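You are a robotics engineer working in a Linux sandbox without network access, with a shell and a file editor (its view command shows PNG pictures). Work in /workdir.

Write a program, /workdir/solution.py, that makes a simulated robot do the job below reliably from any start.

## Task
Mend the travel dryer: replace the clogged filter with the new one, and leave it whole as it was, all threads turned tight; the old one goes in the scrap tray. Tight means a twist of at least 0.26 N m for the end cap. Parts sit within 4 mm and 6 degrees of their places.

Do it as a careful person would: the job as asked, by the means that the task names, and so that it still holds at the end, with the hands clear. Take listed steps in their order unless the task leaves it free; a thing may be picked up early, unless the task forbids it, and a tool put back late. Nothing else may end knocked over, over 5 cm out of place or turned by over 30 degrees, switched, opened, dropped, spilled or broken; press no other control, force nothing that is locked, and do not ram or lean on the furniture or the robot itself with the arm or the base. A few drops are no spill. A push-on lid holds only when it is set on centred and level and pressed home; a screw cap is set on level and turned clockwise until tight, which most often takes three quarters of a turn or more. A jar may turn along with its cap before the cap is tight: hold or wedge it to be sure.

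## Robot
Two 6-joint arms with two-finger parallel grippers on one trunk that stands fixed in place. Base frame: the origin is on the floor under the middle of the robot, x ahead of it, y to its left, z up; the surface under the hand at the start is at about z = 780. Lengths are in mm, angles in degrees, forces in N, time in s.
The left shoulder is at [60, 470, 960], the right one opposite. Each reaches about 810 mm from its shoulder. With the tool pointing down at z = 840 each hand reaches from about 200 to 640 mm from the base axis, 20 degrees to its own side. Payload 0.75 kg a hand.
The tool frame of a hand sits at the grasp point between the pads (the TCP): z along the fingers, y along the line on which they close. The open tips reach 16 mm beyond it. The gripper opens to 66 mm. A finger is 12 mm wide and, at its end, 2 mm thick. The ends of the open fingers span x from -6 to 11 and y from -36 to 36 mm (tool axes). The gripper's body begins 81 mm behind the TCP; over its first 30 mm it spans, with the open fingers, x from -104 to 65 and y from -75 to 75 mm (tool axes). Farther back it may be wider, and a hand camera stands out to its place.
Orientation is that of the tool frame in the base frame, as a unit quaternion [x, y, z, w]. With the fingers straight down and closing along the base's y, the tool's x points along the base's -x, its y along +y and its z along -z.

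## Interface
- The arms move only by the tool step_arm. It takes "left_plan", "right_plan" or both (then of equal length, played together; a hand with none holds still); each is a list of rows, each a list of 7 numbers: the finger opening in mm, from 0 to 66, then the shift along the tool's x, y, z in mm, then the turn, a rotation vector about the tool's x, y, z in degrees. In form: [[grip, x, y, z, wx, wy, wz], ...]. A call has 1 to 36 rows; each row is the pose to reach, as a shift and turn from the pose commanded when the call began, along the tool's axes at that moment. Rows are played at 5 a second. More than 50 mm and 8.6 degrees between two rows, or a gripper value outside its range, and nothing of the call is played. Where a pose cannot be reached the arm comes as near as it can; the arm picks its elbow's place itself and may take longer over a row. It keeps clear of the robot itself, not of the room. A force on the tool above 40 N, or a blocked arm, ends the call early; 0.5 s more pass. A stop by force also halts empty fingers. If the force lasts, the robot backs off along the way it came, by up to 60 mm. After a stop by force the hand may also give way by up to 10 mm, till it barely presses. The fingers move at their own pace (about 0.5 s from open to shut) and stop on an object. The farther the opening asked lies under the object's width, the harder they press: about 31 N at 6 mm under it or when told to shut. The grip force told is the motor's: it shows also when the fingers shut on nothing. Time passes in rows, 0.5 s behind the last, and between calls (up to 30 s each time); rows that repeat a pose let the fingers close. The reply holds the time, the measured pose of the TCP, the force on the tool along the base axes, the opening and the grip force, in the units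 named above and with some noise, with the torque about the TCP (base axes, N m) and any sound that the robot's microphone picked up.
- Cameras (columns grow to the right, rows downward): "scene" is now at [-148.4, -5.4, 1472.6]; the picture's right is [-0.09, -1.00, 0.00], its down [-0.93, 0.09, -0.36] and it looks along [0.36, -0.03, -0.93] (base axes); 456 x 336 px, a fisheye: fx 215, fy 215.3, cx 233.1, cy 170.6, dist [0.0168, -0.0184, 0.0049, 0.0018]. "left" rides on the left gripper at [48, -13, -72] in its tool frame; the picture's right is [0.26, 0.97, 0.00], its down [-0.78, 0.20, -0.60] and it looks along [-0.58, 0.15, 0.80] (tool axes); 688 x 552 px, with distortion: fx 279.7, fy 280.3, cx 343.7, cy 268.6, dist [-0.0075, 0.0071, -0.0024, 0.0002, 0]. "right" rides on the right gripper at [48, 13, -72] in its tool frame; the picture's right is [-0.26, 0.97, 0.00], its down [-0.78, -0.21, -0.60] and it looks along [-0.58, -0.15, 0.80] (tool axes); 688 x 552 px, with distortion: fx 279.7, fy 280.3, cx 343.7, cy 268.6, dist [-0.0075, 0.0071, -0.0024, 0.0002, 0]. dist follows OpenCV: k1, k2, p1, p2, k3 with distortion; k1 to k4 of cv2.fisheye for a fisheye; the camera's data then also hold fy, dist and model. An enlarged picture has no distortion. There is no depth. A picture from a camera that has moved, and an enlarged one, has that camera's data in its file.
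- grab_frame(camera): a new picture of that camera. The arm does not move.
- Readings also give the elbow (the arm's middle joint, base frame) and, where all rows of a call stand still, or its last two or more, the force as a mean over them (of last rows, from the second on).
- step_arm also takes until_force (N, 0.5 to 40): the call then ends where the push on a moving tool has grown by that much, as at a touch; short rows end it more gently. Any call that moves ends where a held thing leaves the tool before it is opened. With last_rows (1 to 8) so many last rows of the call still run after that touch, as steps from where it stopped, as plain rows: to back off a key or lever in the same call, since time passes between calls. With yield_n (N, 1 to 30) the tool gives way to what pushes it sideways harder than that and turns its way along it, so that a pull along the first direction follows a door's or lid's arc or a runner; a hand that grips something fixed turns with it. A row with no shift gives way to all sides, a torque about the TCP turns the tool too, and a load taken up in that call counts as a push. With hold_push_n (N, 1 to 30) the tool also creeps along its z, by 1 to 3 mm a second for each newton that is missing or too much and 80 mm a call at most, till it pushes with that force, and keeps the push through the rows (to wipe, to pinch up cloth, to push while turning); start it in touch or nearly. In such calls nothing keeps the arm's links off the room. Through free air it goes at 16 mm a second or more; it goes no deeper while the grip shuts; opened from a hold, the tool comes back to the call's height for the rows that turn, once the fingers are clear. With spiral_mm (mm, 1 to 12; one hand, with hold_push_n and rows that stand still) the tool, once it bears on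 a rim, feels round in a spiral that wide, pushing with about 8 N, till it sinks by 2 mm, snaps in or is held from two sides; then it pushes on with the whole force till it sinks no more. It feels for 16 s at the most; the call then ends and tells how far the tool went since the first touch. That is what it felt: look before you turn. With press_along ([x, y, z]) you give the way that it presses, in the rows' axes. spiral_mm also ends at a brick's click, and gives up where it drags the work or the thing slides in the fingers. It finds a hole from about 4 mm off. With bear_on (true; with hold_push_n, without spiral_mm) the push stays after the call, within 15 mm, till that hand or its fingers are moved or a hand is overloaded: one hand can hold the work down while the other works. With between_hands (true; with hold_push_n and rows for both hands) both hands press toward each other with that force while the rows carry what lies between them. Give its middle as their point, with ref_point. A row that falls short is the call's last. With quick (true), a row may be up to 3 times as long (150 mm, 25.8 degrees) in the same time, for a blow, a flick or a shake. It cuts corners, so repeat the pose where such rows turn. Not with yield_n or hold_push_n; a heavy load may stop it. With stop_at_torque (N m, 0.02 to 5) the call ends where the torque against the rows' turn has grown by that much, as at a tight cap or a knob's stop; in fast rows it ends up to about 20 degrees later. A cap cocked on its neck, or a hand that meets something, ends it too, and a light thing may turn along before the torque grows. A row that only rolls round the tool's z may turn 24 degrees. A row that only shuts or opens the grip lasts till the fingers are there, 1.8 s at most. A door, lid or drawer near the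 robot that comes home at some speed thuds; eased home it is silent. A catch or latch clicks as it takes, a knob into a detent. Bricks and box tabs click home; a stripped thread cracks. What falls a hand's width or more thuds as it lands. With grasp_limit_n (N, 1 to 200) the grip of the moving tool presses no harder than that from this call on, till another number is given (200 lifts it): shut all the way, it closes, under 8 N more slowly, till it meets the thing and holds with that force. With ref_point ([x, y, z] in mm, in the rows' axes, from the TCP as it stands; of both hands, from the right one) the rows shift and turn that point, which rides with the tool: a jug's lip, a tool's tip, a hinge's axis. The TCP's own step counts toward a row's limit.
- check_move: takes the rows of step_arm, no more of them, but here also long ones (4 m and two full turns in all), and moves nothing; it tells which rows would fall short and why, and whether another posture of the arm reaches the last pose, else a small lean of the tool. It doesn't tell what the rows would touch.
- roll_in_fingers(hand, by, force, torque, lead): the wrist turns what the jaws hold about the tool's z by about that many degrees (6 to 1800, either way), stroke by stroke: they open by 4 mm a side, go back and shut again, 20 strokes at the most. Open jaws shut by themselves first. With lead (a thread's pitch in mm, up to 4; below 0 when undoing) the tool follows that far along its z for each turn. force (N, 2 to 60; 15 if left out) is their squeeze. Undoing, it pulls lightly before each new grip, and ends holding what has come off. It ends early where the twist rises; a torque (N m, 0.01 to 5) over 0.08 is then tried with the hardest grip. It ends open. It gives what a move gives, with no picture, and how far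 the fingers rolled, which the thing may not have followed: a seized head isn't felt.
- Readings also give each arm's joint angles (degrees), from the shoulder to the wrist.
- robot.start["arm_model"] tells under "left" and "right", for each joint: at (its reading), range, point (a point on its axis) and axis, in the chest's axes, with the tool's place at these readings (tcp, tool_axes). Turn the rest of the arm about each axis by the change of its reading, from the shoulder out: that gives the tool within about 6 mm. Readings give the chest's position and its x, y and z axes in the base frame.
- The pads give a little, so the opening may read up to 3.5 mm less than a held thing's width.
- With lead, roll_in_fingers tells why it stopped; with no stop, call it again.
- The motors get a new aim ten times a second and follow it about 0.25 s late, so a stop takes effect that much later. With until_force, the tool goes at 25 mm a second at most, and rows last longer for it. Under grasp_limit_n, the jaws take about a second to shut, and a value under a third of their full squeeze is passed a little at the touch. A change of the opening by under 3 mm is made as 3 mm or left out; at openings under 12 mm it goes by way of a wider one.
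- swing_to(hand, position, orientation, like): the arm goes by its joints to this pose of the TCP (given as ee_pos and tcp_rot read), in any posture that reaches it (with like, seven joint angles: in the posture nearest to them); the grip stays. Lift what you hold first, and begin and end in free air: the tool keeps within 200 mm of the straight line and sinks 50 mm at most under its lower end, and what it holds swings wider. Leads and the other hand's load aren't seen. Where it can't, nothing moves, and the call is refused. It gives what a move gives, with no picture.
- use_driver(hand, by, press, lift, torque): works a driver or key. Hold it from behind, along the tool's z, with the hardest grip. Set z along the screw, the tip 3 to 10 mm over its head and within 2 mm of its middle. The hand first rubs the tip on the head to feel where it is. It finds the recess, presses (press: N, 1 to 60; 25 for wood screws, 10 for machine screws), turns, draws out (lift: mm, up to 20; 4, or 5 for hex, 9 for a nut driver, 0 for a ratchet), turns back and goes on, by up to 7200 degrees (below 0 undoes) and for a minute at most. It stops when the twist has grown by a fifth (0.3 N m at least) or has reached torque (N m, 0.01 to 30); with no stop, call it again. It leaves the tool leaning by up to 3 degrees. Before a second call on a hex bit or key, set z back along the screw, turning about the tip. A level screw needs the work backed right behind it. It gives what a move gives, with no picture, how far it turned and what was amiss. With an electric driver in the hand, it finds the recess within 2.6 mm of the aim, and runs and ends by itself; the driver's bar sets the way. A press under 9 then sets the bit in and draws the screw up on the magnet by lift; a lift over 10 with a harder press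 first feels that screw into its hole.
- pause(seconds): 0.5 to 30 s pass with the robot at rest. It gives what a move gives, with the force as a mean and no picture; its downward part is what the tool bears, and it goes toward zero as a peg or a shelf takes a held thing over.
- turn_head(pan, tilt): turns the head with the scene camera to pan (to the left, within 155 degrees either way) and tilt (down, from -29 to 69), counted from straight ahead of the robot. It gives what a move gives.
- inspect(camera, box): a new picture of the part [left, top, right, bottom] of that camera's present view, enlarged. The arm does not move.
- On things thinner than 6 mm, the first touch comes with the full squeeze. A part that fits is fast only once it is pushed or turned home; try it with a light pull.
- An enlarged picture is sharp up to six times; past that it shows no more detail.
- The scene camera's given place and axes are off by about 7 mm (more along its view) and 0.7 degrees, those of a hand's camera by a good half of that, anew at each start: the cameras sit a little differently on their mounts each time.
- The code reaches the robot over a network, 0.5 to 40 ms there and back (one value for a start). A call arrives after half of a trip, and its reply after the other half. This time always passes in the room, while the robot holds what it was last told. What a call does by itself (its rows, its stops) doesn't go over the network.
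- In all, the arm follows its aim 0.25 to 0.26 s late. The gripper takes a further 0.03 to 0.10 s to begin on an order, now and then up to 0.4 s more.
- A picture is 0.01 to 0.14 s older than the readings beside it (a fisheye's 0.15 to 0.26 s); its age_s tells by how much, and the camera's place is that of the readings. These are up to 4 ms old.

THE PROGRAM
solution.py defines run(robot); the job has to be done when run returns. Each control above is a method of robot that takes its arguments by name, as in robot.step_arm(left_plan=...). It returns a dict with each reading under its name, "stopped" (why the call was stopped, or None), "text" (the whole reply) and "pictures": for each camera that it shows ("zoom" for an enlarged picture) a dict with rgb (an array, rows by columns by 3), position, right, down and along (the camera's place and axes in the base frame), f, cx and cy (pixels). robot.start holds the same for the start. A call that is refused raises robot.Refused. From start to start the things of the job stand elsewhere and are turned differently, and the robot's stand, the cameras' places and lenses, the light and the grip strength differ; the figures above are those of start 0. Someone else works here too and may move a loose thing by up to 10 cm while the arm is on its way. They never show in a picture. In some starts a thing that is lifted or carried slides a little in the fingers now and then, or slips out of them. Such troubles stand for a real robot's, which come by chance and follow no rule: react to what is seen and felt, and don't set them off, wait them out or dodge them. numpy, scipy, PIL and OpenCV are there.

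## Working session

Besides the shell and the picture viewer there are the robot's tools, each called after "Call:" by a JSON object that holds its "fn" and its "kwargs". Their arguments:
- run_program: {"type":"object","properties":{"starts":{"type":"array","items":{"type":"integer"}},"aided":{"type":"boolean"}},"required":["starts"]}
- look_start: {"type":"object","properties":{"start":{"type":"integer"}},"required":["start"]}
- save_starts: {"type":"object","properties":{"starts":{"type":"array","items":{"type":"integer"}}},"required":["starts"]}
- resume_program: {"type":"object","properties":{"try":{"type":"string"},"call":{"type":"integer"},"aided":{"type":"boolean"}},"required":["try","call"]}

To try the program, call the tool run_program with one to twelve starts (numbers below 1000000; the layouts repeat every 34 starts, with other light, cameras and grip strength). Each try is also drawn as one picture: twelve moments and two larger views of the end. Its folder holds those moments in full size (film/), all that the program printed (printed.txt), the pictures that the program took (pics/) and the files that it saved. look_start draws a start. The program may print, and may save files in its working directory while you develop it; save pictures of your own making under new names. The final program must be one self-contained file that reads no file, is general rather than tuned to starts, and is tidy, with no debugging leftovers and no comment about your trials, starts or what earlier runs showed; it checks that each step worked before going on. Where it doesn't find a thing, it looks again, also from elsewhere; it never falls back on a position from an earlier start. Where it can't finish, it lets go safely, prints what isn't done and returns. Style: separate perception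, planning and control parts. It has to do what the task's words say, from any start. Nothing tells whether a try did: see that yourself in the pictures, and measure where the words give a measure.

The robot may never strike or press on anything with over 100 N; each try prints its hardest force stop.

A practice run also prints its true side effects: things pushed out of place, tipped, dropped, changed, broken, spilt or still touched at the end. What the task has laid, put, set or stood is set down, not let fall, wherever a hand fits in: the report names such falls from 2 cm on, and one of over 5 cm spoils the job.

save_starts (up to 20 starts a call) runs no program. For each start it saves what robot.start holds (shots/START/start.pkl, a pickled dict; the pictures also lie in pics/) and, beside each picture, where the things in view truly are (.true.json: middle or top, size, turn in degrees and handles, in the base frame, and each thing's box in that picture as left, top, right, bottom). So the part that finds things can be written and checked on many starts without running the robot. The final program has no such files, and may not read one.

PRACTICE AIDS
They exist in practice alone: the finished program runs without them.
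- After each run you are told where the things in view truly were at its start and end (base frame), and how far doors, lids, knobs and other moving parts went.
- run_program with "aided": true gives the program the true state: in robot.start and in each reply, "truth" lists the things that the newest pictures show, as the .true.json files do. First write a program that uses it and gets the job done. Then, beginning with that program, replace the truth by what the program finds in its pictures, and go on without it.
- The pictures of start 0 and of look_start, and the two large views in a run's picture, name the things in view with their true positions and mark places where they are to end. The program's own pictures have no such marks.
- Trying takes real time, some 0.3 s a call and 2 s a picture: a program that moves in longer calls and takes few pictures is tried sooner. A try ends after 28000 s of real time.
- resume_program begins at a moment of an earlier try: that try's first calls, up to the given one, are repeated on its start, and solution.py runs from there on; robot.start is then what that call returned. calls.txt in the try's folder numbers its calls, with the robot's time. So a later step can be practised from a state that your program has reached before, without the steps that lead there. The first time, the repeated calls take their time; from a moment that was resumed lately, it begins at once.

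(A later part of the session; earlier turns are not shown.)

```bash
cd /workdir; wc -l dev/p_*.py; cat dev/mk.sh; cat dev/ed.py
```

```text
  242 dev/p_arm.py
   66 dev/p_finger.py
   48 dev/p_head.py
  483 dev/p_job.py
  152 dev/p_plan.py
  160 dev/p_round.py
  135 dev/p_scene.py
   83 dev/p_shapes.py
  112 dev/p_view.py
 1481 total
#!/bin/bash
# mk.sh [extra files]: final build without arguments; "x_dev.py" adds the logging hooks
cd /workdir/dev; cat p_head.py p_view.py p_finger.py p_round.py p_shapes.py p_scene.py p_plan.py p_arm.py p_job.py "$@" > ../solution.py; python3 -m pyflakes ../solution.py 2>/dev/null; python3 -m py_compile ../solution.py
def edit(path, *pairs):
    path='/workdir/dev/'+path;s=open(path).read()
    for a,b in pairs:
        assert s.count(a)==1,(path,a,s.count(a))
        s=s.replace(a,b)
    open(path,'w').write(s)
def between(path,a,b,new):
    path='/workdir/dev/'+path;s=open(path).read();i=s.index(a);j=s.index(b,i) if b else len(s)
    open(path,'w').write(s[:i]+new+s[j:])
```

```bash
cd /workdir/dev; cat p_job.py
```

```text
# ======================================================================================================================
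# The job
# ======================================================================================================================

MENDED = [NEW_FILTER, COVER, CAP]
TIGHT = 0.40                            # N m as read, for at least 0.26 in truth
FIRM = 40
OVERVIEW = (160, -520), (700, 640)
SURE = 0.45                             # quality of a fit that shows a part to be there
MOST_TROUBLES = 4


class Bench:
    """What is known of the things on the table, and the close looks that keep it up to date."""

    def __init__(self):
        self.fitted = [OLD_FILTER, COVER, CAP]      # innermost first
        self.loose = {}                             # placed shapes of the other parts, as far as they are known
        self.lost = {}                              # where missing parts were last seen
        self.dryer = self.handle = None             # the top of the dryer's body, and the way its handle points
        self.top = self.dryer_in_top = self.tray_in_top = None

    @property
    def shift(self):
        """From places in the top view to places as the hand that last saw the dryer has them."""
        return (self.dryer - self.dryer_in_top) * [1, 1, 0]

    @property
    def tray(self):
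        return self.tray_in_top + self.shift

    @property
    def obstacles(self):
        return dryer_obstacle(self.dryer, self.handle)

    def place_of(self, part):
        if part in self.fitted:
            return Placed(part.shape, self.dryer + part.seat * UP, UP)
        return self.loose[part]

    def parking(self, side, lean, part):
        taken = [place.origin - self.shift for place in self.loose.values()]
        spots = [(merit, spot + self.shift) for merit, spot in parking_spots(self.top, self.dryer_in_top, taken)]
        return plan_parking(side, lean, part, spots, self.obstacles)

    def lose(self, part, point):
        if part in self.fitted:
            self.fitted.remove(part)
        self.loose.pop(part, None)
        self.lost[part] = point

    def size_up(self, arm):
        """Find the dryer as it stands freely, and with it the hand's tilt. Returns the view and the fit."""
        view = arm.look(self.dryer)
        guess = Placed(BODY, [*self.dryer[:2], BODY_TOP], UP)
        fit = best_fit(locate_dryer(view, guess, MENDED[:count], (35, 12, 8)) for count in range(4))
        if fit.quality < 0.4:
            raise Trouble("the dryer isn't where it was")
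        self.dryer = arm.learn_tilt(fit).origin
        return view, fit

    def check_fitted(self, view, dryer):
        """Make sure that the outermost part on the dryer is the one it should be."""
        if self.fitted and locate_on_dryer(view, dryer, self.fitted[-1]).quality < SURE:
            missing = self.fitted[-1]
            self.lose(missing, self.dryer)
            raise Trouble(f"the {missing.name} isn't on the dryer")

    def see_dryer(self, view, fitted, leeway, rise=0.0):
        """Fit the dryer from near by, and follow it as it rocks in its stand."""
        fit = locate_dryer(view, Placed(BODY, self.dryer + rise * UP, UP), fitted, leeway)
        if fit.quality < 0.3:
            raise Trouble("the dryer isn't where it was")
        self.dryer = np.append(fit.at(THREAD_TOP)[:2], self.dryer[2])
        return fit

    def see_part(self, arm, part, radius):
        view = arm.look(self.place_of(part).at(part.height / 2))
        if part in self.fitted:
            fit = locate_on_dryer(view, self.see_dryer(view, self.fitted, (radius, 4, 2)), part)
        else:
            guess = Placed(part.shape, self.loose[part].origin, UP)
            fit = self.loose[part] = locate(view, guess, (radius, min(radius, 15), 8))
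        if fit.quality < SURE:
            self.lose(part, fit.origin)
            raise Trouble(f"the {part.name} isn't where it was")
        return fit

    def see_cap(self, arm, cap):
        """The cap on its thread, between the open fingers."""
        view = arm.look(cap.origin)
        cap = locate(view, Placed(CAP.shape, cap.origin, UP), (8, 7, 7))
        if cap.quality < SURE:
            raise Trouble("the end cap isn't seen on its thread")
        return cap

    @staticmethod
    def see_held(arm, point=None, zoom=2.0):
        """Find how the held part lies in the fingers. Returns the view."""
        if not arm.holds:
            raise Trouble(f"the {arm.part.name} has slipped out")
        view = arm.look(arm.carried.at(arm.part.height / 2) if point is None else point, zoom)
        fit = locate(view, arm.carried, (10, 10, 20))
        if fit.quality < 0.4:
            raise Trouble(f"the {arm.part.name} isn't seen in the fingers")
        arm.held = fit.relative_to(*arm.pose)
        view.blockers.append(fit)
        return view

    def held_over_dryer(self, arm, leeway=(4, 2.5, 1), rise=0.0):
        """Look at the held part and the dryer together. Returns how far it is off the spigot's axis and over the body."""
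        view = self.see_held(arm, (arm.carried.origin + self.dryer) / 2, 1.7)
        dryer = self.see_dryer(view, [part for part in self.fitted if part is not arm.part], leeway, rise)
        return level_distance(arm.carried.origin, self.dryer), arm.carried.origin[2] - dryer.origin[2]


class Job:
    """The steps of the job. Each starts and ends with empty hands, so that any of them can be tried again."""

    def __init__(self, robot):
        self.rig = Rig(robot)
        self.arms = {side: Arm(self.rig, side) for side in SHOULDERS}
        self.bench = Bench()
        self.scrapped = self.tight = self.cocked = False

    # Looking over the table

    def use(self, side):
        """This arm, with the other one out of its way."""
        for other in self.arms.values():
            if other.side != side:
                other.withdraw()
        return self.arms[side]

    def overviews(self):
        """Top views of the table: the head's, then those of the hands from several places."""
        yield self.bench.top
        for side, x, y in (("left", 300, 330), ("right", 300, -330), ("left", 330, 100), ("right", 330, -100),
                           ("left", 230, 230), ("right", 230, -230), ("left", 450, 300), ("right", 450, -300)):
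            arm, point = self.use(side), np.array([x, y, TABLE + 290])
            arm.travel(point, Stance(side, -10).axes(point))
            yield TopView([arm.look(point, 1)], *OVERVIEW)

    def look_for(self, name, finder):
        for top in self.overviews():
            found = finder(top)
            if found is not None:
                return top, found
        raise Trouble(f"the {name} isn't found")

    def survey(self):
        bench = self.bench
        for arm in self.arms.values():
            arm.withdraw()
        self.rig.call("turn_head", pan=4, tilt=52)
        wide = View(self.rig.picture("scene"))
        tiles = [View(self.rig.picture("scene", wide.project([390, y, TABLE + 20]), np.full(2, 120), wide.size))
                 for y in (-280, 60, 400)]
        bench.top = TopView(tiles, *OVERVIEW)
        for arm in self.arms.values():
            if arm.camera is None:
                arm.calibrate()
        bench.tray_in_top = self.look_for("scrap tray", find_tray)[1]
        top, dryer = self.look_for("dryer", lambda top: find_dryer(top, bench.fitted))
        bench.handle = find_handle(top, dryer)
        if bench.dryer is None or level_distance(dryer.origin, bench.dryer_in_top) > 10:
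            bench.dryer = dryer.origin
        bench.dryer_in_top = dryer.origin
        if OLD_FILTER in bench.fitted:
            for only_filter in find_parts(bench.top, NEW_FILTER)[:1]:
                bench.loose[NEW_FILTER] = only_filter

    def size_up(self, stance):
        """Look the dryer over with this hand, from a place that is true to the stance."""
        arm = self.use(stance.side)
        for _ in range(3):
            aimed = self.bench.dryer + THREAD_TOP * UP
            arm.travel(*Stance(stance.side, stance.lean).vantage(aimed))
            view, dryer = self.bench.size_up(arm)
            if level_distance(self.bench.dryer, aimed) < 12:
                break
        return view, dryer

    def search(self, part):
        """Find a part whose place isn't known, and make sure of it from near by."""
        bench, tried = self.bench, []
        last = bench.lost.get(part)
        if last is not None and level_distance(last, bench.dryer) < 60:
            if locate_on_dryer(*self.size_up(Stance(nearest_first(last)[0], 25)), part).quality > SURE:
                bench.fitted.append(part)
                raise Trouble(f"the {part.name} is back on the dryer")
        for top in self.overviews():
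            candidates = find_parts(top, part)
            if last is not None:
                candidates.sort(key=lambda fit: level_distance(fit.origin, last) > 140)
            for guess in candidates:
                guess.origin += bench.shift
                others = tried + [place.origin for place in bench.loose.values()]
                stance = plan_carry(guess.at(part.pinch), guess.at(part.pinch), bench.obstacles)
                if stance is None or any(level_distance(guess.origin, other) < 30 for other in others):
                    continue
                arm = self.use(stance.side)
                arm.travel(*stance.vantage(guess.at(part.pinch)))
                fit = locate(arm.look(guess.at(part.height / 2)), guess, (35, 15, 8))
                if fit.quality > SURE:
                    bench.loose[part] = fit
                    return
                tried.append(guess.origin)
        raise Trouble(f"the {part.name} isn't found")

    def place_of(self, part):
        if part not in self.bench.fitted and part not in self.bench.loose:
            self.search(part)
        return self.bench.place_of(part)

    # Taking and putting

    def reach_round(self, stance, part):
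        """Bring the open fingers round a part. Returns the arm, and the part as seen from near by."""
        bench, arm = self.bench, self.use(stance.side)
        if part in bench.fitted:
            bench.check_fitted(*self.size_up(stance))
        else:
            for _ in range(3):
                aimed = bench.place_of(part).at(part.pinch)
                arm.travel(*stance.vantage(aimed))
                if level_distance(bench.see_part(arm, part, 35).origin, aimed) < 15:
                    break
        seen = bench.place_of(part)
        arm.go(*stance.pose(seen.at(part.pinch + 40)))
        arm.creep(*stance.pose(seen.at(part.pinch + 24)))
        seen = bench.see_part(arm, part, 7)
        if not arm.lower(*stance.pose(seen.at(part.pinch)), 2.2):
            raise Trouble(f"the fingers don't get round the {part.name}")
        return arm, seen

    def lift(self, arm):
        bench, part = self.bench, arm.part
        bench.loose.pop(part, None)
        if part in bench.fitted:
            bench.fitted.remove(part)
        self.draw_off(arm)
        arm.rise(arm.pose[0][2] + 35)
        bench.see_held(arm)

    def draw_off(self, arm):
        """Draw a held part that is round the spigot straight off it."""
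        origin = arm.carried.origin
        way = self.bench.dryer[2] + THREAD_TOP + 6 - origin[2]
        if level_distance(origin, self.bench.dryer) < 40 and 0 < way < 50:
            tcp, axes = arm.pose
            if not arm.creep(tcp + way * UP, axes):
                raise Trouble(f"the {arm.part.name} doesn't come off")

    def take(self, part, stance):
        arm, seen = self.reach_round(stance, part)
        arm.grip(part, seen, part.squeeze)
        self.lift(arm)
        return arm

    def carry_stance(self, part, target):
        stance = plan_carry(self.place_of(part).at(part.pinch), target + part.pinch * UP, self.bench.obstacles)
        if stance is None:
            raise Trouble(f"no hand can carry the {part.name} there")
        return stance

    def set_down(self, arm, spot, in_tray=False):
        bench, part = self.bench, arm.part
        rating = rated_stance(arm.side, arm.lean, spot + part.pinch * UP, bench.obstacles)
        if rating is None:
            raise Trouble(f"the {part.name} can't be set down there")
        arm.travel(*arm.holding_pose(rating[1], spot + 40 * UP))
        view = bench.see_held(arm)
        if in_tray and not lies_in_tray(view, spot):
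            raise Trouble("the scrap tray isn't where it was")
        arm.go(*arm.holding_pose(rating[1], spot + 20 * UP), 8)
        if not arm.touch_down(50, 4) or not arm.holds or arm.carried.origin[2] > spot[2] + 12:
            raise Trouble(f"the {part.name} doesn't come to stand")
        bench.loose[part] = arm.carried
        arm.open(min(part.width + 14, OPEN))
        arm.rise(arm.pose[0][2] + 50)
        arm.open()
        bench.see_part(arm, part, 10)

    def park(self, arm):
        spot = self.bench.parking(arm.side, arm.lean, arm.part)
        if spot is None:
            raise Trouble(f"there is no room for the {arm.part.name}")
        self.set_down(arm, spot)

    def bring(self, part, stance, highest):
        """Fetch a part and lower it over the spigot till it bears, at most this high over its seat."""
        bench = self.bench
        bench.check_fitted(*self.size_up(stance))
        arm = self.take(part, stance)

        def pose(height):
            return arm.holding_pose(Stance(arm.side, arm.lean), bench.dryer + height * UP)

        arm.travel(*pose(THREAD_TOP + 50))
        bench.held_over_dryer(arm)
        arm.go(*pose(THREAD_TOP + 32))
        arm.creep(*pose(THREAD_TOP + 16))
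        bench.held_over_dryer(arm)
        arm.lower(*pose(THREAD_TOP + 2), 1.3)
        if part is not CAP:
            arm.creep(*pose(part.seat + 3))
        arm.touch_down(25, 4)
        aside, height = bench.held_over_dryer(arm)
        if aside > 3 or height > part.seat + highest:
            raise Trouble(f"the {part.name} doesn't go on")
        bench.fitted.append(part)
        return arm

    # The cover and the filters

    def take_off(self, part):
        point = self.bench.place_of(part).at(part.pinch)
        for lean in (20, 30, 10, 40):
            for side in nearest_first(point):
                if (rated_stance(side, lean, point, self.bench.obstacles)
                        and self.bench.parking(side, lean, part) is not None):
                    return self.park(self.take(part, Stance(side, lean)))
        raise Trouble(f"there is no room for the {part.name}")

    def scrap_filter(self):
        arm = self.take(OLD_FILTER, self.carry_stance(OLD_FILTER, self.bench.tray))
        self.set_down(arm, self.bench.tray, in_tray=True)
        self.scrapped = True

    def fit(self, part):
        arm = self.bring(part, self.carry_stance(part, self.bench.dryer), 3.5)
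        arm.open()
        arm.rise(arm.pose[0][2] + 50)
        self.bench.see_part(arm, part, 6)

    # The cap

    def strokes(self, suits=lambda stance: True):
        tilts = {side: arm.correction(self.bench.dryer) for side, arm in self.arms.items()}
        for stance, sweep in plan_strokes(self.bench.dryer + (CAP.seat + CAP.pinch) * UP, tilts):
            if suits(stance):
                return stance, sweep
        raise Trouble("no hand can turn the end cap")

    def grip_anew(self, arm, stance, cap, squeeze):
        """Swing the open fingers round the cap to this stance, centre them and grip. Returns the cap as seen."""
        arm.spin(stance.swivel - arm.swivel)
        cap = self.bench.see_cap(arm, cap)
        goal, axes = stance.pose(cap.at(CAP.pinch))
        for _ in range(3):
            error = goal - arm.pose[0]
            centred = np.linalg.norm(error[:2]) < 2.5 and error[2] < 5
            if centred and error[2] > -2.5:
                break
            if stance.lean and abs(stance.swivel) > 20:
                # Arriving by the same swing each time leaves the joints' friction as it was.
                arm.spin(-0.5 * stance.swivel, error)
                arm.spin(0.5 * stance.swivel)
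                continue
            if not centred:
                arm.go(goal + 25 * UP, axes)
            arm.creep(goal, axes)
        arm.grip(CAP, cap, squeeze)
        return cap

    def comes_off(self, arm):
        """Lift the cap a little. Where the dryer comes along, set it back."""
        tcp, axes = arm.pose
        arm.creep(tcp + 6 * UP, axes)
        if self.bench.held_over_dryer(arm, (8, 9, 3), 5)[1] > CAP.seat + THREAD_LENGTH + 3:
            return True
        arm.touch_down(40, 3)
        return False

    def unscrew(self):
        bench = self.bench
        stance, sweep = self.strokes(lambda stance: bench.parking(stance.side, stance.lean, CAP) is not None)
        arm, cap = self.reach_round(stance, CAP)
        advance = PITCH * sweep / 180
        loosened = cap.origin[2] - bench.dryer[2] - CAP.seat
        seated = None
        for _ in range(2200 // (2 * sweep)):
            cap = self.grip_anew(arm, Stance(stance.side, stance.lean, -sweep), cap, FIRM)
            if seated is None:
                seated = cap.origin[2] - (loosened if loosened > 2.5 else 0)
                arm.spin(25, pace=5, stop_at_torque=0.8)
            stopped = arm.spin(sweep - arm.swivel, advance * UP, 9, stop_at_torque=0.2)
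            if (stopped or cap.origin[2] + advance > seated + THREAD_LENGTH) and self.comes_off(arm):
                self.cocked = False
                self.lift(arm)
                return self.park(arm)
            arm.open()
        raise Trouble("the end cap doesn't come off")

    def screw_on(self):
        bench = self.bench
        if CAP in bench.fitted:
            stance, sweep = self.strokes()
            arm, cap = self.reach_round(stance, CAP)
            arm.grip(CAP, cap, CAP.squeeze)
        else:
            point = self.place_of(CAP).at(CAP.pinch)
            stance, sweep = self.strokes(lambda stance: rated_stance(stance.side, stance.lean, point, bench.obstacles))
            arm = self.bring(CAP, rated_stance(stance.side, stance.lean, point, bench.obstacles)[1], THREAD_LENGTH + 3.5)
        for _ in range(2200 // (2 * sweep)):
            angle = -sweep - arm.swivel
            stopped = arm.spin(angle, PITCH * angle / 360 * UP, 9, stop_at_torque=0.15)
            cap = arm.carried
            arm.open()
            cap = self.grip_anew(arm, Stance(stance.side, stance.lean, 10 if stopped else sweep), cap,
                                 FIRM if stopped else CAP.squeeze)
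            if stopped and self.tighten(arm, cap):
                arm.open()
                arm.rise(arm.pose[0][2] + 50)
                bench.check_fitted(*self.size_up(stance))
                self.tight = True
                return
        raise Trouble("the end cap doesn't get tight")

    def tighten(self, arm, cap):
        """Turn the gripped cap on in small steps. Returns whether it got tight."""
        high = cap.origin[2] - self.bench.dryer[2] > CAP.seat + 4
        for _ in range(20):
            arm.spin(-1.5)
            if high and arm.twist > TIGHT / 2:
                self.cocked = True
                raise Trouble("the end cap binds before it is down")
            if arm.twist > TIGHT:
                return True
        return False

    # The whole

    def next_step(self):
        """Do the next thing that is missing."""
        fitted = self.bench.fitted
        holding = [arm for arm in self.arms.values() if arm.part]
        wrong = fitted != MENDED[:len(fitted)]
        if holding:
            self.park(holding[0])
        elif CAP in fitted and (wrong or self.cocked):
            self.unscrew()
        elif wrong and fitted != [OLD_FILTER]:
            self.take_off(fitted[-1])
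        elif not self.scrapped:
            self.scrap_filter()
        elif len(fitted) < 2:
            self.fit(MENDED[len(fitted)])
        else:
            self.screw_on()

    def get_clear(self):
        """After a trouble: let go of what is on the dryer or has slipped out, and keep the rest."""
        for arm in self.arms.values():
            if arm.part and arm.part not in self.bench.fitted:
                if arm.holds:
                    self.draw_off(arm)
                    continue
                self.bench.lose(arm.part, arm.pose[0])
            if arm.opening < OPEN:
                arm.open()

    def do(self):
        troubles, surveyed = 0, False
        while not self.tight and troubles < MOST_TROUBLES:
            try:
                if not surveyed:
                    self.get_clear()
                    self.survey()
                    surveyed = True
                self.next_step()
            except Trouble as trouble:
                print(f"Trouble: {trouble}.")
                troubles, surveyed = troubles + 1, False
        for arm in self.arms.values():
            arm.withdraw()


def run(robot):
    Job(robot).do()
```

```bash
cd /workdir/dev; cat p_head.py p_plan.py p_arm.py
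```

```text
from dataclasses import dataclass

import cv2
import numpy as np
from scipy.spatial.transform import Rotation

UP = np.array([0.0, 0.0, 1.0])


def unit(v):
    return np.asarray(v, float) / np.linalg.norm(v)


def turn(vector):
    """Rotation matrix of a rotation vector in degrees."""
    return Rotation.from_rotvec(np.asarray(vector, float), degrees=True).as_matrix()


def turn_vector(matrix):
    return Rotation.from_matrix(matrix).as_rotvec(degrees=True)


def swing(a, b):
    """Rotation vector (degrees) of the shortest turn from direction a to direction b."""
    normal = np.cross(a, b)
    sine = np.linalg.norm(normal)
    return normal * np.degrees(np.arctan2(sine, np.dot(a, b))) / max(sine, 1e-12)


def angle_between(a, b):
    return float(np.linalg.norm(swing(a, b)))


def circle(radius, count):
    """Points on a level circle round the origin."""
    angles = np.linspace(0, 2 * np.pi, count, endpoint=False)
    return radius * np.column_stack([np.cos(angles), np.sin(angles), 0 * angles])


def level_distance(a, b):
    return float(np.linalg.norm((np.asarray(a) - b)[:2]))


def frame_about(axis):
    """Rotation matrix whose third column is the axis."""
    x = unit(np.cross(np.eye(3)[np.argmin(np.abs(axis))], axis))
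    return np.column_stack([x, np.cross(axis, x), axis])



# ======================================================================================================================
# Planning
# ======================================================================================================================

SHOULDERS = {"left": np.array([60.0, 470.0, 960.0]), "right": np.array([60.0, -470.0, 960.0])}
HAND_LENGTH = 200.0                     # from the wrist to the TCP
ARM_LENGTH = 606.0                      # from the shoulder to the wrist, stretched
ARM_SPAN = (250.0, 596.0)               # usable distances from the shoulder to the wrist
LEAST_BEND = 20.0                       # of the wrist, which is singular when straight
BASE_FRONT = 255.0                      # near the table, the robot's base is in the way up to this x
PINCH = np.array([0.0, 0.0, 9.0])       # tool point that goes on a gripped part's axis
TRAVEL_HEIGHT = TABLE + 235
HAND_BOXES = np.array([[[-14, -50, -25], [15, 50, 16]], [[-24, -65, -66], [21, 65, -25]],
                       [[-25, -77, -111], [25, 77, -66]], [[-110, -30, -135], [0, 30, -65]],
                       [[25, -28, -95], [65, 28, -58]], [[-35, -35, -235], [35, 35, -111]]], float)


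def bearing(side, point):
    offset = np.asarray(point)[:2] - SHOULDERS[side][:2]
    return np.degrees(np.arctan2(offset[1], offset[0]))


def nearest_first(point):
    return sorted(SHOULDERS, key=lambda side: np.linalg.norm(point - SHOULDERS[side]))


@dataclass(frozen=True)
class Stance:
    """How a hand stands over a place: leaning outward, and swivelled from the line through its shoulder."""
    side: str
    lean: float
    swivel: float = 0.0

    @property
    def upright(self):
        """The vertical in the tool frame."""
        return turn([0, self.lean, 0]) @ -UP

    def axes(self, point):
        heading = bearing(self.side, point) + self.swivel
        return turn(UP * heading) @ turn([0, -self.lean, 0]) @ np.diag([-1.0, 1.0, -1.0])

    def pose(self, point):
        """The tool pose that pinches at this point."""
        axes = self.axes(point)
        return point - axes @ PINCH, axes

    def vantage(self, point):
        """A pose above this point, from which the camera sees it aslant."""
        tcp, axes = self.pose(point + 60 * UP)
        return tcp + axes[:, 0] * max(30 - 1.5 * self.lean, 0), axes


def in_reach(side, tcp, axes, spare=0.0):
    wrist = tcp - HAND_LENGTH * axes[:, 2] - SHOULDERS[side]
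    span = np.linalg.norm(wrist)
    if not ARM_SPAN[0] <= span <= ARM_SPAN[1] - spare:
        return False
    forearm = turn(unit(np.cross(UP, wrist)) * np.degrees(np.arccos(span / ARM_LENGTH))) @ wrist
    return angle_between(forearm, axes[:, 2]) > LEAST_BEND


def leaned_into_reach(side, tcp, axes):
    """The pose, leaned outward as far as the arm needs to get there."""
    across = turn(UP * bearing(side, tcp)) @ [0, -1.0, 0]
    options = [turn(across * lean) @ axes for lean in range(0, 42, 3)]
    return tcp, next((option for option in options if in_reach(side, tcp, option, 6)), axes)


def lookout(side, point):
    """A pose high over the table from which the hand's camera has this point clear of the fingers."""
    for lean in range(0, 46, 5):
        axes = Stance(side, lean).axes(point)
        sight = axes @ [-25, 0, 230]
        tcp = point + sight * (TRAVEL_HEIGHT - point[2]) / sight[2]
        if in_reach(side, tcp, axes, 6):
            break
    return tcp, axes


def dryer_obstacle(dryer, handle):
    """Balls (x, y, z, radius) that enclose the dryer and the stand's post."""
    foot = np.append(dryer[:2], 0.0)
    return np.array([[*(foot + UP * z), 30] for z in np.arange(TABLE + 20, BODY_TOP + 20, 15)]
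                    + [[*(foot + UP * HANDLE_HEIGHT + handle * out), 18] for out in range(30, 145, 10)]
                    + [[*(foot + UP * z + handle * 105), 15] for z in np.arange(TABLE + 15, HANDLE_HEIGHT, 15)])


def clearance(tcp, axes, balls):
    """Least gap between the balls and the hand on its way straight down to this pose."""
    local = (balls[:, None, :3] - tcp - np.outer(range(0, 120, 20), UP)) @ axes
    outside = np.maximum(HAND_BOXES[:, 0] - local[:, :, None], local[:, :, None] - HAND_BOXES[:, 1])
    return (np.linalg.norm(np.maximum(outside, 0), axis=-1).min(axis=(1, 2)) - balls[:, 3]).min()


def rated_stance(side, lean, point, balls):
    """The best stance with this lean at a point on the dryer or near the table, and its merit; None if there is none."""
    if point[2] > BODY_TOP - 20:
        stance = Stance(side, lean)
        return (0.0, stance) if in_reach(side, *stance.pose(point + 40 * UP), 10) else None
    options = []
    for swivel in range(-120, 121, 15):
        stance = Stance(side, lean, swivel)
        pose = stance.pose(point)
        gap = clearance(*pose, balls) if in_reach(side, *pose, 4) else 0.0
        if gap > 12:
            cramped = max(BASE_FRONT + 15 - point[0], 0) * lean / 10
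            options.append((min(gap - 40, 0) - 0.1 * abs(swivel) - cramped, stance))
    return max(options, key=lambda option: option[0], default=None)


def plan_carry(source, target, balls):
    """The stance in which to take a part at one point so that it can be set upright at another, or None."""
    options = []
    for side in SHOULDERS:
        for lean in range(0, 41, 5):
            take, put = (rated_stance(side, lean, point, balls) for point in (source, target))
            if take and put:
                options.append((take[0] + put[0] - 0.4 * abs(lean - 20), take[1]))
    return max(options, key=lambda option: option[0], default=(0, None))[1]


def plan_strokes(point, tilts):
    """Stances for turning the cap at this point, best first, with how far the hand can swivel to either side."""
    for lean, sweep in ((0, 155), (12, 60), (16, 60), (20, 55), (25, 50), (30, 45), (35, 40), (40, 30)):
        for side in nearest_first(point):
            poses = [Stance(side, lean, swivel).pose(point + 8 * UP) for swivel in (-sweep, sweep)]
            if all(in_reach(side, tcp, tilts[side].T @ axes, 10) for tcp, axes in poses):
                yield Stance(side, lean), sweep


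def plan_parking(side, lean, part, spots, balls):
    """The best of these spots (merit, place) for this hand to stand the part on, or None."""
    best = (-np.inf, None)
    for merit, spot in sorted(spots, key=lambda item: -item[0]):
        if merit <= best[0]:
            break
        rating = spot[0] > BASE_FRONT + 25 and rated_stance(side, lean, spot + part.pinch * UP, balls)
        if rating and merit + 2 * rating[0] > best[0]:
            best = merit + 2 * rating[0], spot
    return best[1]


def parking_spots(top, dryer, taken):
    """Bare places on the table, with their merit: best are roomy ones near the dryer and near the robot."""
    room, xy = free_room(top)[::8, ::8].ravel(), top.xy[::8, ::8].reshape(-1, 2)
    for place in taken:
        room = np.minimum(room, np.linalg.norm(xy - place[:2], axis=1) - 45)
    merit = np.minimum(room, 70) - 0.1 * np.abs(np.linalg.norm(xy - dryer[:2], axis=1) - 220) - 0.15 * xy[:, 0]
    return [(merit[i], np.append(xy[i], TABLE)) for i in np.flatnonzero(room > 42)]


# ======================================================================================================================
# Control
# ======================================================================================================================

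OPEN = 66.0
STILL = np.zeros(3), np.zeros(3)


class Trouble(Exception):
    """A step didn't work."""


class Rig:
    """The robot and its latest readings."""

    def __init__(self, robot):
        self.robot, self.readings = robot, robot.start

    def call(self, name, **arguments):
        try:
            reply = getattr(self.robot, name)(**arguments)
        except self.robot.Refused as refusal:
            raise Trouble(f"{name} was refused: {refusal}") from refusal
        if "left_ee_pos" in reply:
            self.readings = reply
        return reply

    def picture(self, camera, middle=None, size=None, frame=None):
        """A new picture; with middle and size (pixels), that part of the frame enlarged."""
        if middle is None:
            return self.call("grab_frame", camera=camera)["pictures"][camera]
        corner = np.clip(middle - size / 2, 0, frame - size)
        return self.call("inspect", camera=camera, box=[int(v) for v in (*corner, *(corner + size))])["pictures"]["zoom"]


class Arm:
    """One arm with its gripper and camera. Its poses are corrected for the tilt that the readings miss."""

    def __init__(self, rig, side):
        self.rig, self.side = rig, side
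        self.opening = OPEN
        self.tilt = np.zeros(3)         # rotation vector, in axes that turn with the arm about its shoulder
        self.camera = None              # the wide view in the tool frame
        self.camera_turn = np.eye(3)
        self.part = self.held = None    # what it holds, and its placed shape in the tool frame

    def reading(self, name):
        return np.array(self.rig.readings[f"{self.side}_{name}"], float)

    def correction(self, tcp):
        return turn(turn(UP * bearing(self.side, tcp)) @ self.tilt)

    @property
    def read_pose(self):
        return self.reading("ee_pos"), Rotation.from_quat(self.reading("tcp_rot")).as_matrix()

    @property
    def pose(self):
        tcp, axes = self.read_pose
        return tcp, self.correction(tcp) @ axes

    @property
    def width(self):
        return float(self.reading("grip_width"))

    @property
    def swivel(self):
        tcp, axes = self.pose
        return (np.degrees(np.arctan2(-axes[0, 1], axes[1, 1])) - bearing(self.side, tcp) + 180) % 360 - 180

    @property
    def twist(self):
        """The torque against a clockwise turn about the vertical, from the joint that rolls the hand."""
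        along = -self.pose[1][:, 2]
        return float(self.reading("moment") @ along / along[2])

    @property
    def carried(self):
        """What it holds, in the base frame."""
        return self.held.moved(*self.pose)

    @property
    def holds(self):
        return abs(self.width - self.part.width) < 4

    @property
    def lean(self):
        """How far the tool leans when the held part is upright."""
        return float(np.degrees(np.arctan2(-self.held.axis[0], -self.held.axis[2])))

    def holding_pose(self, stance, origin):
        """The tool pose, near the stance's, that has the held part upright with its underside here."""
        axes = stance.axes(origin)
        axes = turn(swing(axes @ self.held.axis, UP)) @ axes
        return origin - axes @ self.held.origin, axes

    # Moves

    def play(self, steps, **options):
        """Play steps (shift, rotation vector; along the tool's axes). Returns why they were stopped, or None."""
        rows = [[float(v) for v in (self.opening, *shift, *rotation)] for shift, rotation in steps]
        return self.rig.call("step_arm", **{f"{self.side}_plan": rows}, **options)["stopped"]

    def move(self, tcp, axes, stride=30.0, **options):
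        """Go straight to a pose. Each call also takes up what the soft joints have left of the last one."""
        while True:
            start, start_axes = self.read_pose
            shift = start_axes.T @ (tcp - start)
            rotation = turn_vector(start_axes.T @ self.correction(tcp).T @ axes)
            count = int(max(np.linalg.norm(shift) / stride, np.linalg.norm(rotation) / 7.5)) + 1
            shares = np.minimum(np.arange(1, min(count + 1, 36) + 1) / count, 1)
            stopped = self.play([(shift * share, rotation * share) for share in shares], **options)
            if stopped or count <= 36:
                return stopped

    def go(self, tcp, axes, stride=30.0):
        """Move through free air, leaning the tool where the pose is out of reach."""
        correction = self.correction(tcp)
        stopped = self.move(tcp, correction @ leaned_into_reach(self.side, tcp, correction.T @ axes)[1], stride)
        if stopped:
            raise Trouble(f"the {self.side} arm was stopped: {stopped}")

    def rise(self, height):
        tcp, axes = self.pose
        for _ in range(2):
            if self.pose[0][2] < height - 12:
                self.go(np.append(tcp[:2], height), axes)

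    def travel(self, tcp, axes):
        """Go up, across and down, so as to arrive from above."""
        start = self.pose[0]
        far = np.linalg.norm((tcp - start)[:2]) > 45
        height = max(tcp[2] + 15, TRAVEL_HEIGHT if far else 0)
        if far:
            self.rise(height)
        if abs(self.swivel) > 55:
            self.spin(-self.swivel)
        self.go(np.append(tcp[:2], height), axes)
        self.go(tcp, axes)

    def withdraw(self):
        """Go aside, out of the other arm's way and out of the head's sight of the table."""
        rest = SHOULDERS[self.side] * [0, 0.85, 0] + [290, 0, TABLE + 280]
        if np.linalg.norm(self.pose[0] - rest) > 30:
            self.travel(rest, Stance(self.side, self.lean if self.part else -10).axes(rest))

    def creep(self, tcp, axes):
        """Go up or down in short steps, steering sideways: the joints' friction then acts steadily.

        Returns whether it got there.
        """
        way = np.sign(tcp[2] - self.pose[0][2])
        unanswered = 0.0
        while unanswered < (25 if way < 0 else 40):
            here, here_axes = self.pose
            left = way * (tcp[2] - here[2])
            if left < 0.8:
                return True
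            step = min(left + 0.5, 3.0 if left < 12 else 6.0)
            if self.move(here + np.append(0.6 * (tcp - here)[:2], way * step),
                         turn(0.3 * turn_vector(axes @ here_axes.T)) @ here_axes):
                break
            unanswered += step - way * (self.pose[0][2] - here[2])
        return False

    def lower(self, tcp, axes, tolerance):
        """Creep down to a pose; again, from higher up, where that ends too far aside. Returns whether it got down."""
        for attempt in range(4):
            if attempt:
                self.go(tcp + 35 * UP, axes)
            if not self.creep(tcp, axes):
                return False
            if level_distance(self.pose[0], tcp) < tolerance + 0.3 * attempt:
                break
        return True

    def touch_down(self, way, force):
        """Go straight down, by this way at most, till something bears this force."""
        tcp, axes = self.pose
        return self.move(tcp - way * UP, axes, 3.0, until_force=force)

    def spin(self, angle, axis=-UP, shift=np.zeros(3), trim=np.zeros(3), pace=20.0, **options):
        """Turn about an axis (tool frame) through the middle of the held part, or else the pinch point.

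        The shift and the trim, a small rotation vector, are in the base frame and are spread over the turn.
        """
        shift, trim = self.pose[1].T @ shift, self.pose[1].T @ trim
        pivot = self.held.at(self.part.pinch) if self.part else PINCH
        if axis[0] or trim.any():
            pace = min(pace, 7.5)
        count = min(int((abs(angle) + np.linalg.norm(trim)) / pace) + 1, 35)
        steps = []
        for share in np.minimum(np.arange(1, count + 2) / count, 1):
            rotation = axis * angle * share
            if trim.any():
                rotation = turn_vector(turn(trim * share) @ turn(rotation))
            steps.append((pivot - turn(rotation) @ pivot + shift * share, rotation))
        return self.play(steps, **options)

    def grip(self, part, seen, squeeze):
        self.opening = 0.0
        self.play([STILL] * 3, grasp_limit_n=squeeze)
        if abs(self.width - part.width) > 4:
            raise Trouble(f"the fingers missed the {part.name}")
        self.part, self.held = part, seen.relative_to(*self.pose)
        self.held.origin[1] = 0.0

    def open(self, opening=OPEN):
        self.opening, self.part, self.held = opening, None, None
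        self.play([STILL] * 2)

    # Sight

    def calibrate(self):
        """Find the camera's true place on the hand from the open fingers. Returns how well they fitted."""
        picture = self.rig.picture(self.side)
        tcp, axes = self.read_pose
        given = picture_axes(picture) @ axes
        self.camera = View(picture, axes.T @ (picture["position"] - tcp), given)
        quality = calibrate_mount(self.camera, self.width)
        self.camera_turn = given.T @ self.camera.axes
        return quality

    def look(self, point, zoom=2.0):
        """A view from the hand, enlarged about a point."""
        tcp, axes = self.pose
        size = self.camera.size
        picture = (self.rig.picture(self.side) if zoom == 1 else
                   self.rig.picture(self.side, self.camera.project(axes.T @ (point - tcp)), size / zoom, size))
        view = View(picture, tcp + axes @ self.camera.position,
                    picture_axes(picture) @ self.read_pose[1] @ self.camera_turn @ axes.T)
        view.blockers = [Fingers(tcp, axes, self.width)]
        return view

    def learn_tilt(self, upright):
        """Correct the poses by a thing that is known to stand upright. Returns that thing, corrected too."""
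        tcp = self.pose[0]
        change = swing(upright.axis, UP)
        self.tilt += turn(UP * -bearing(self.side, tcp)) @ change
        return upright.moved(tcp - turn(change) @ tcp, turn(change))
```

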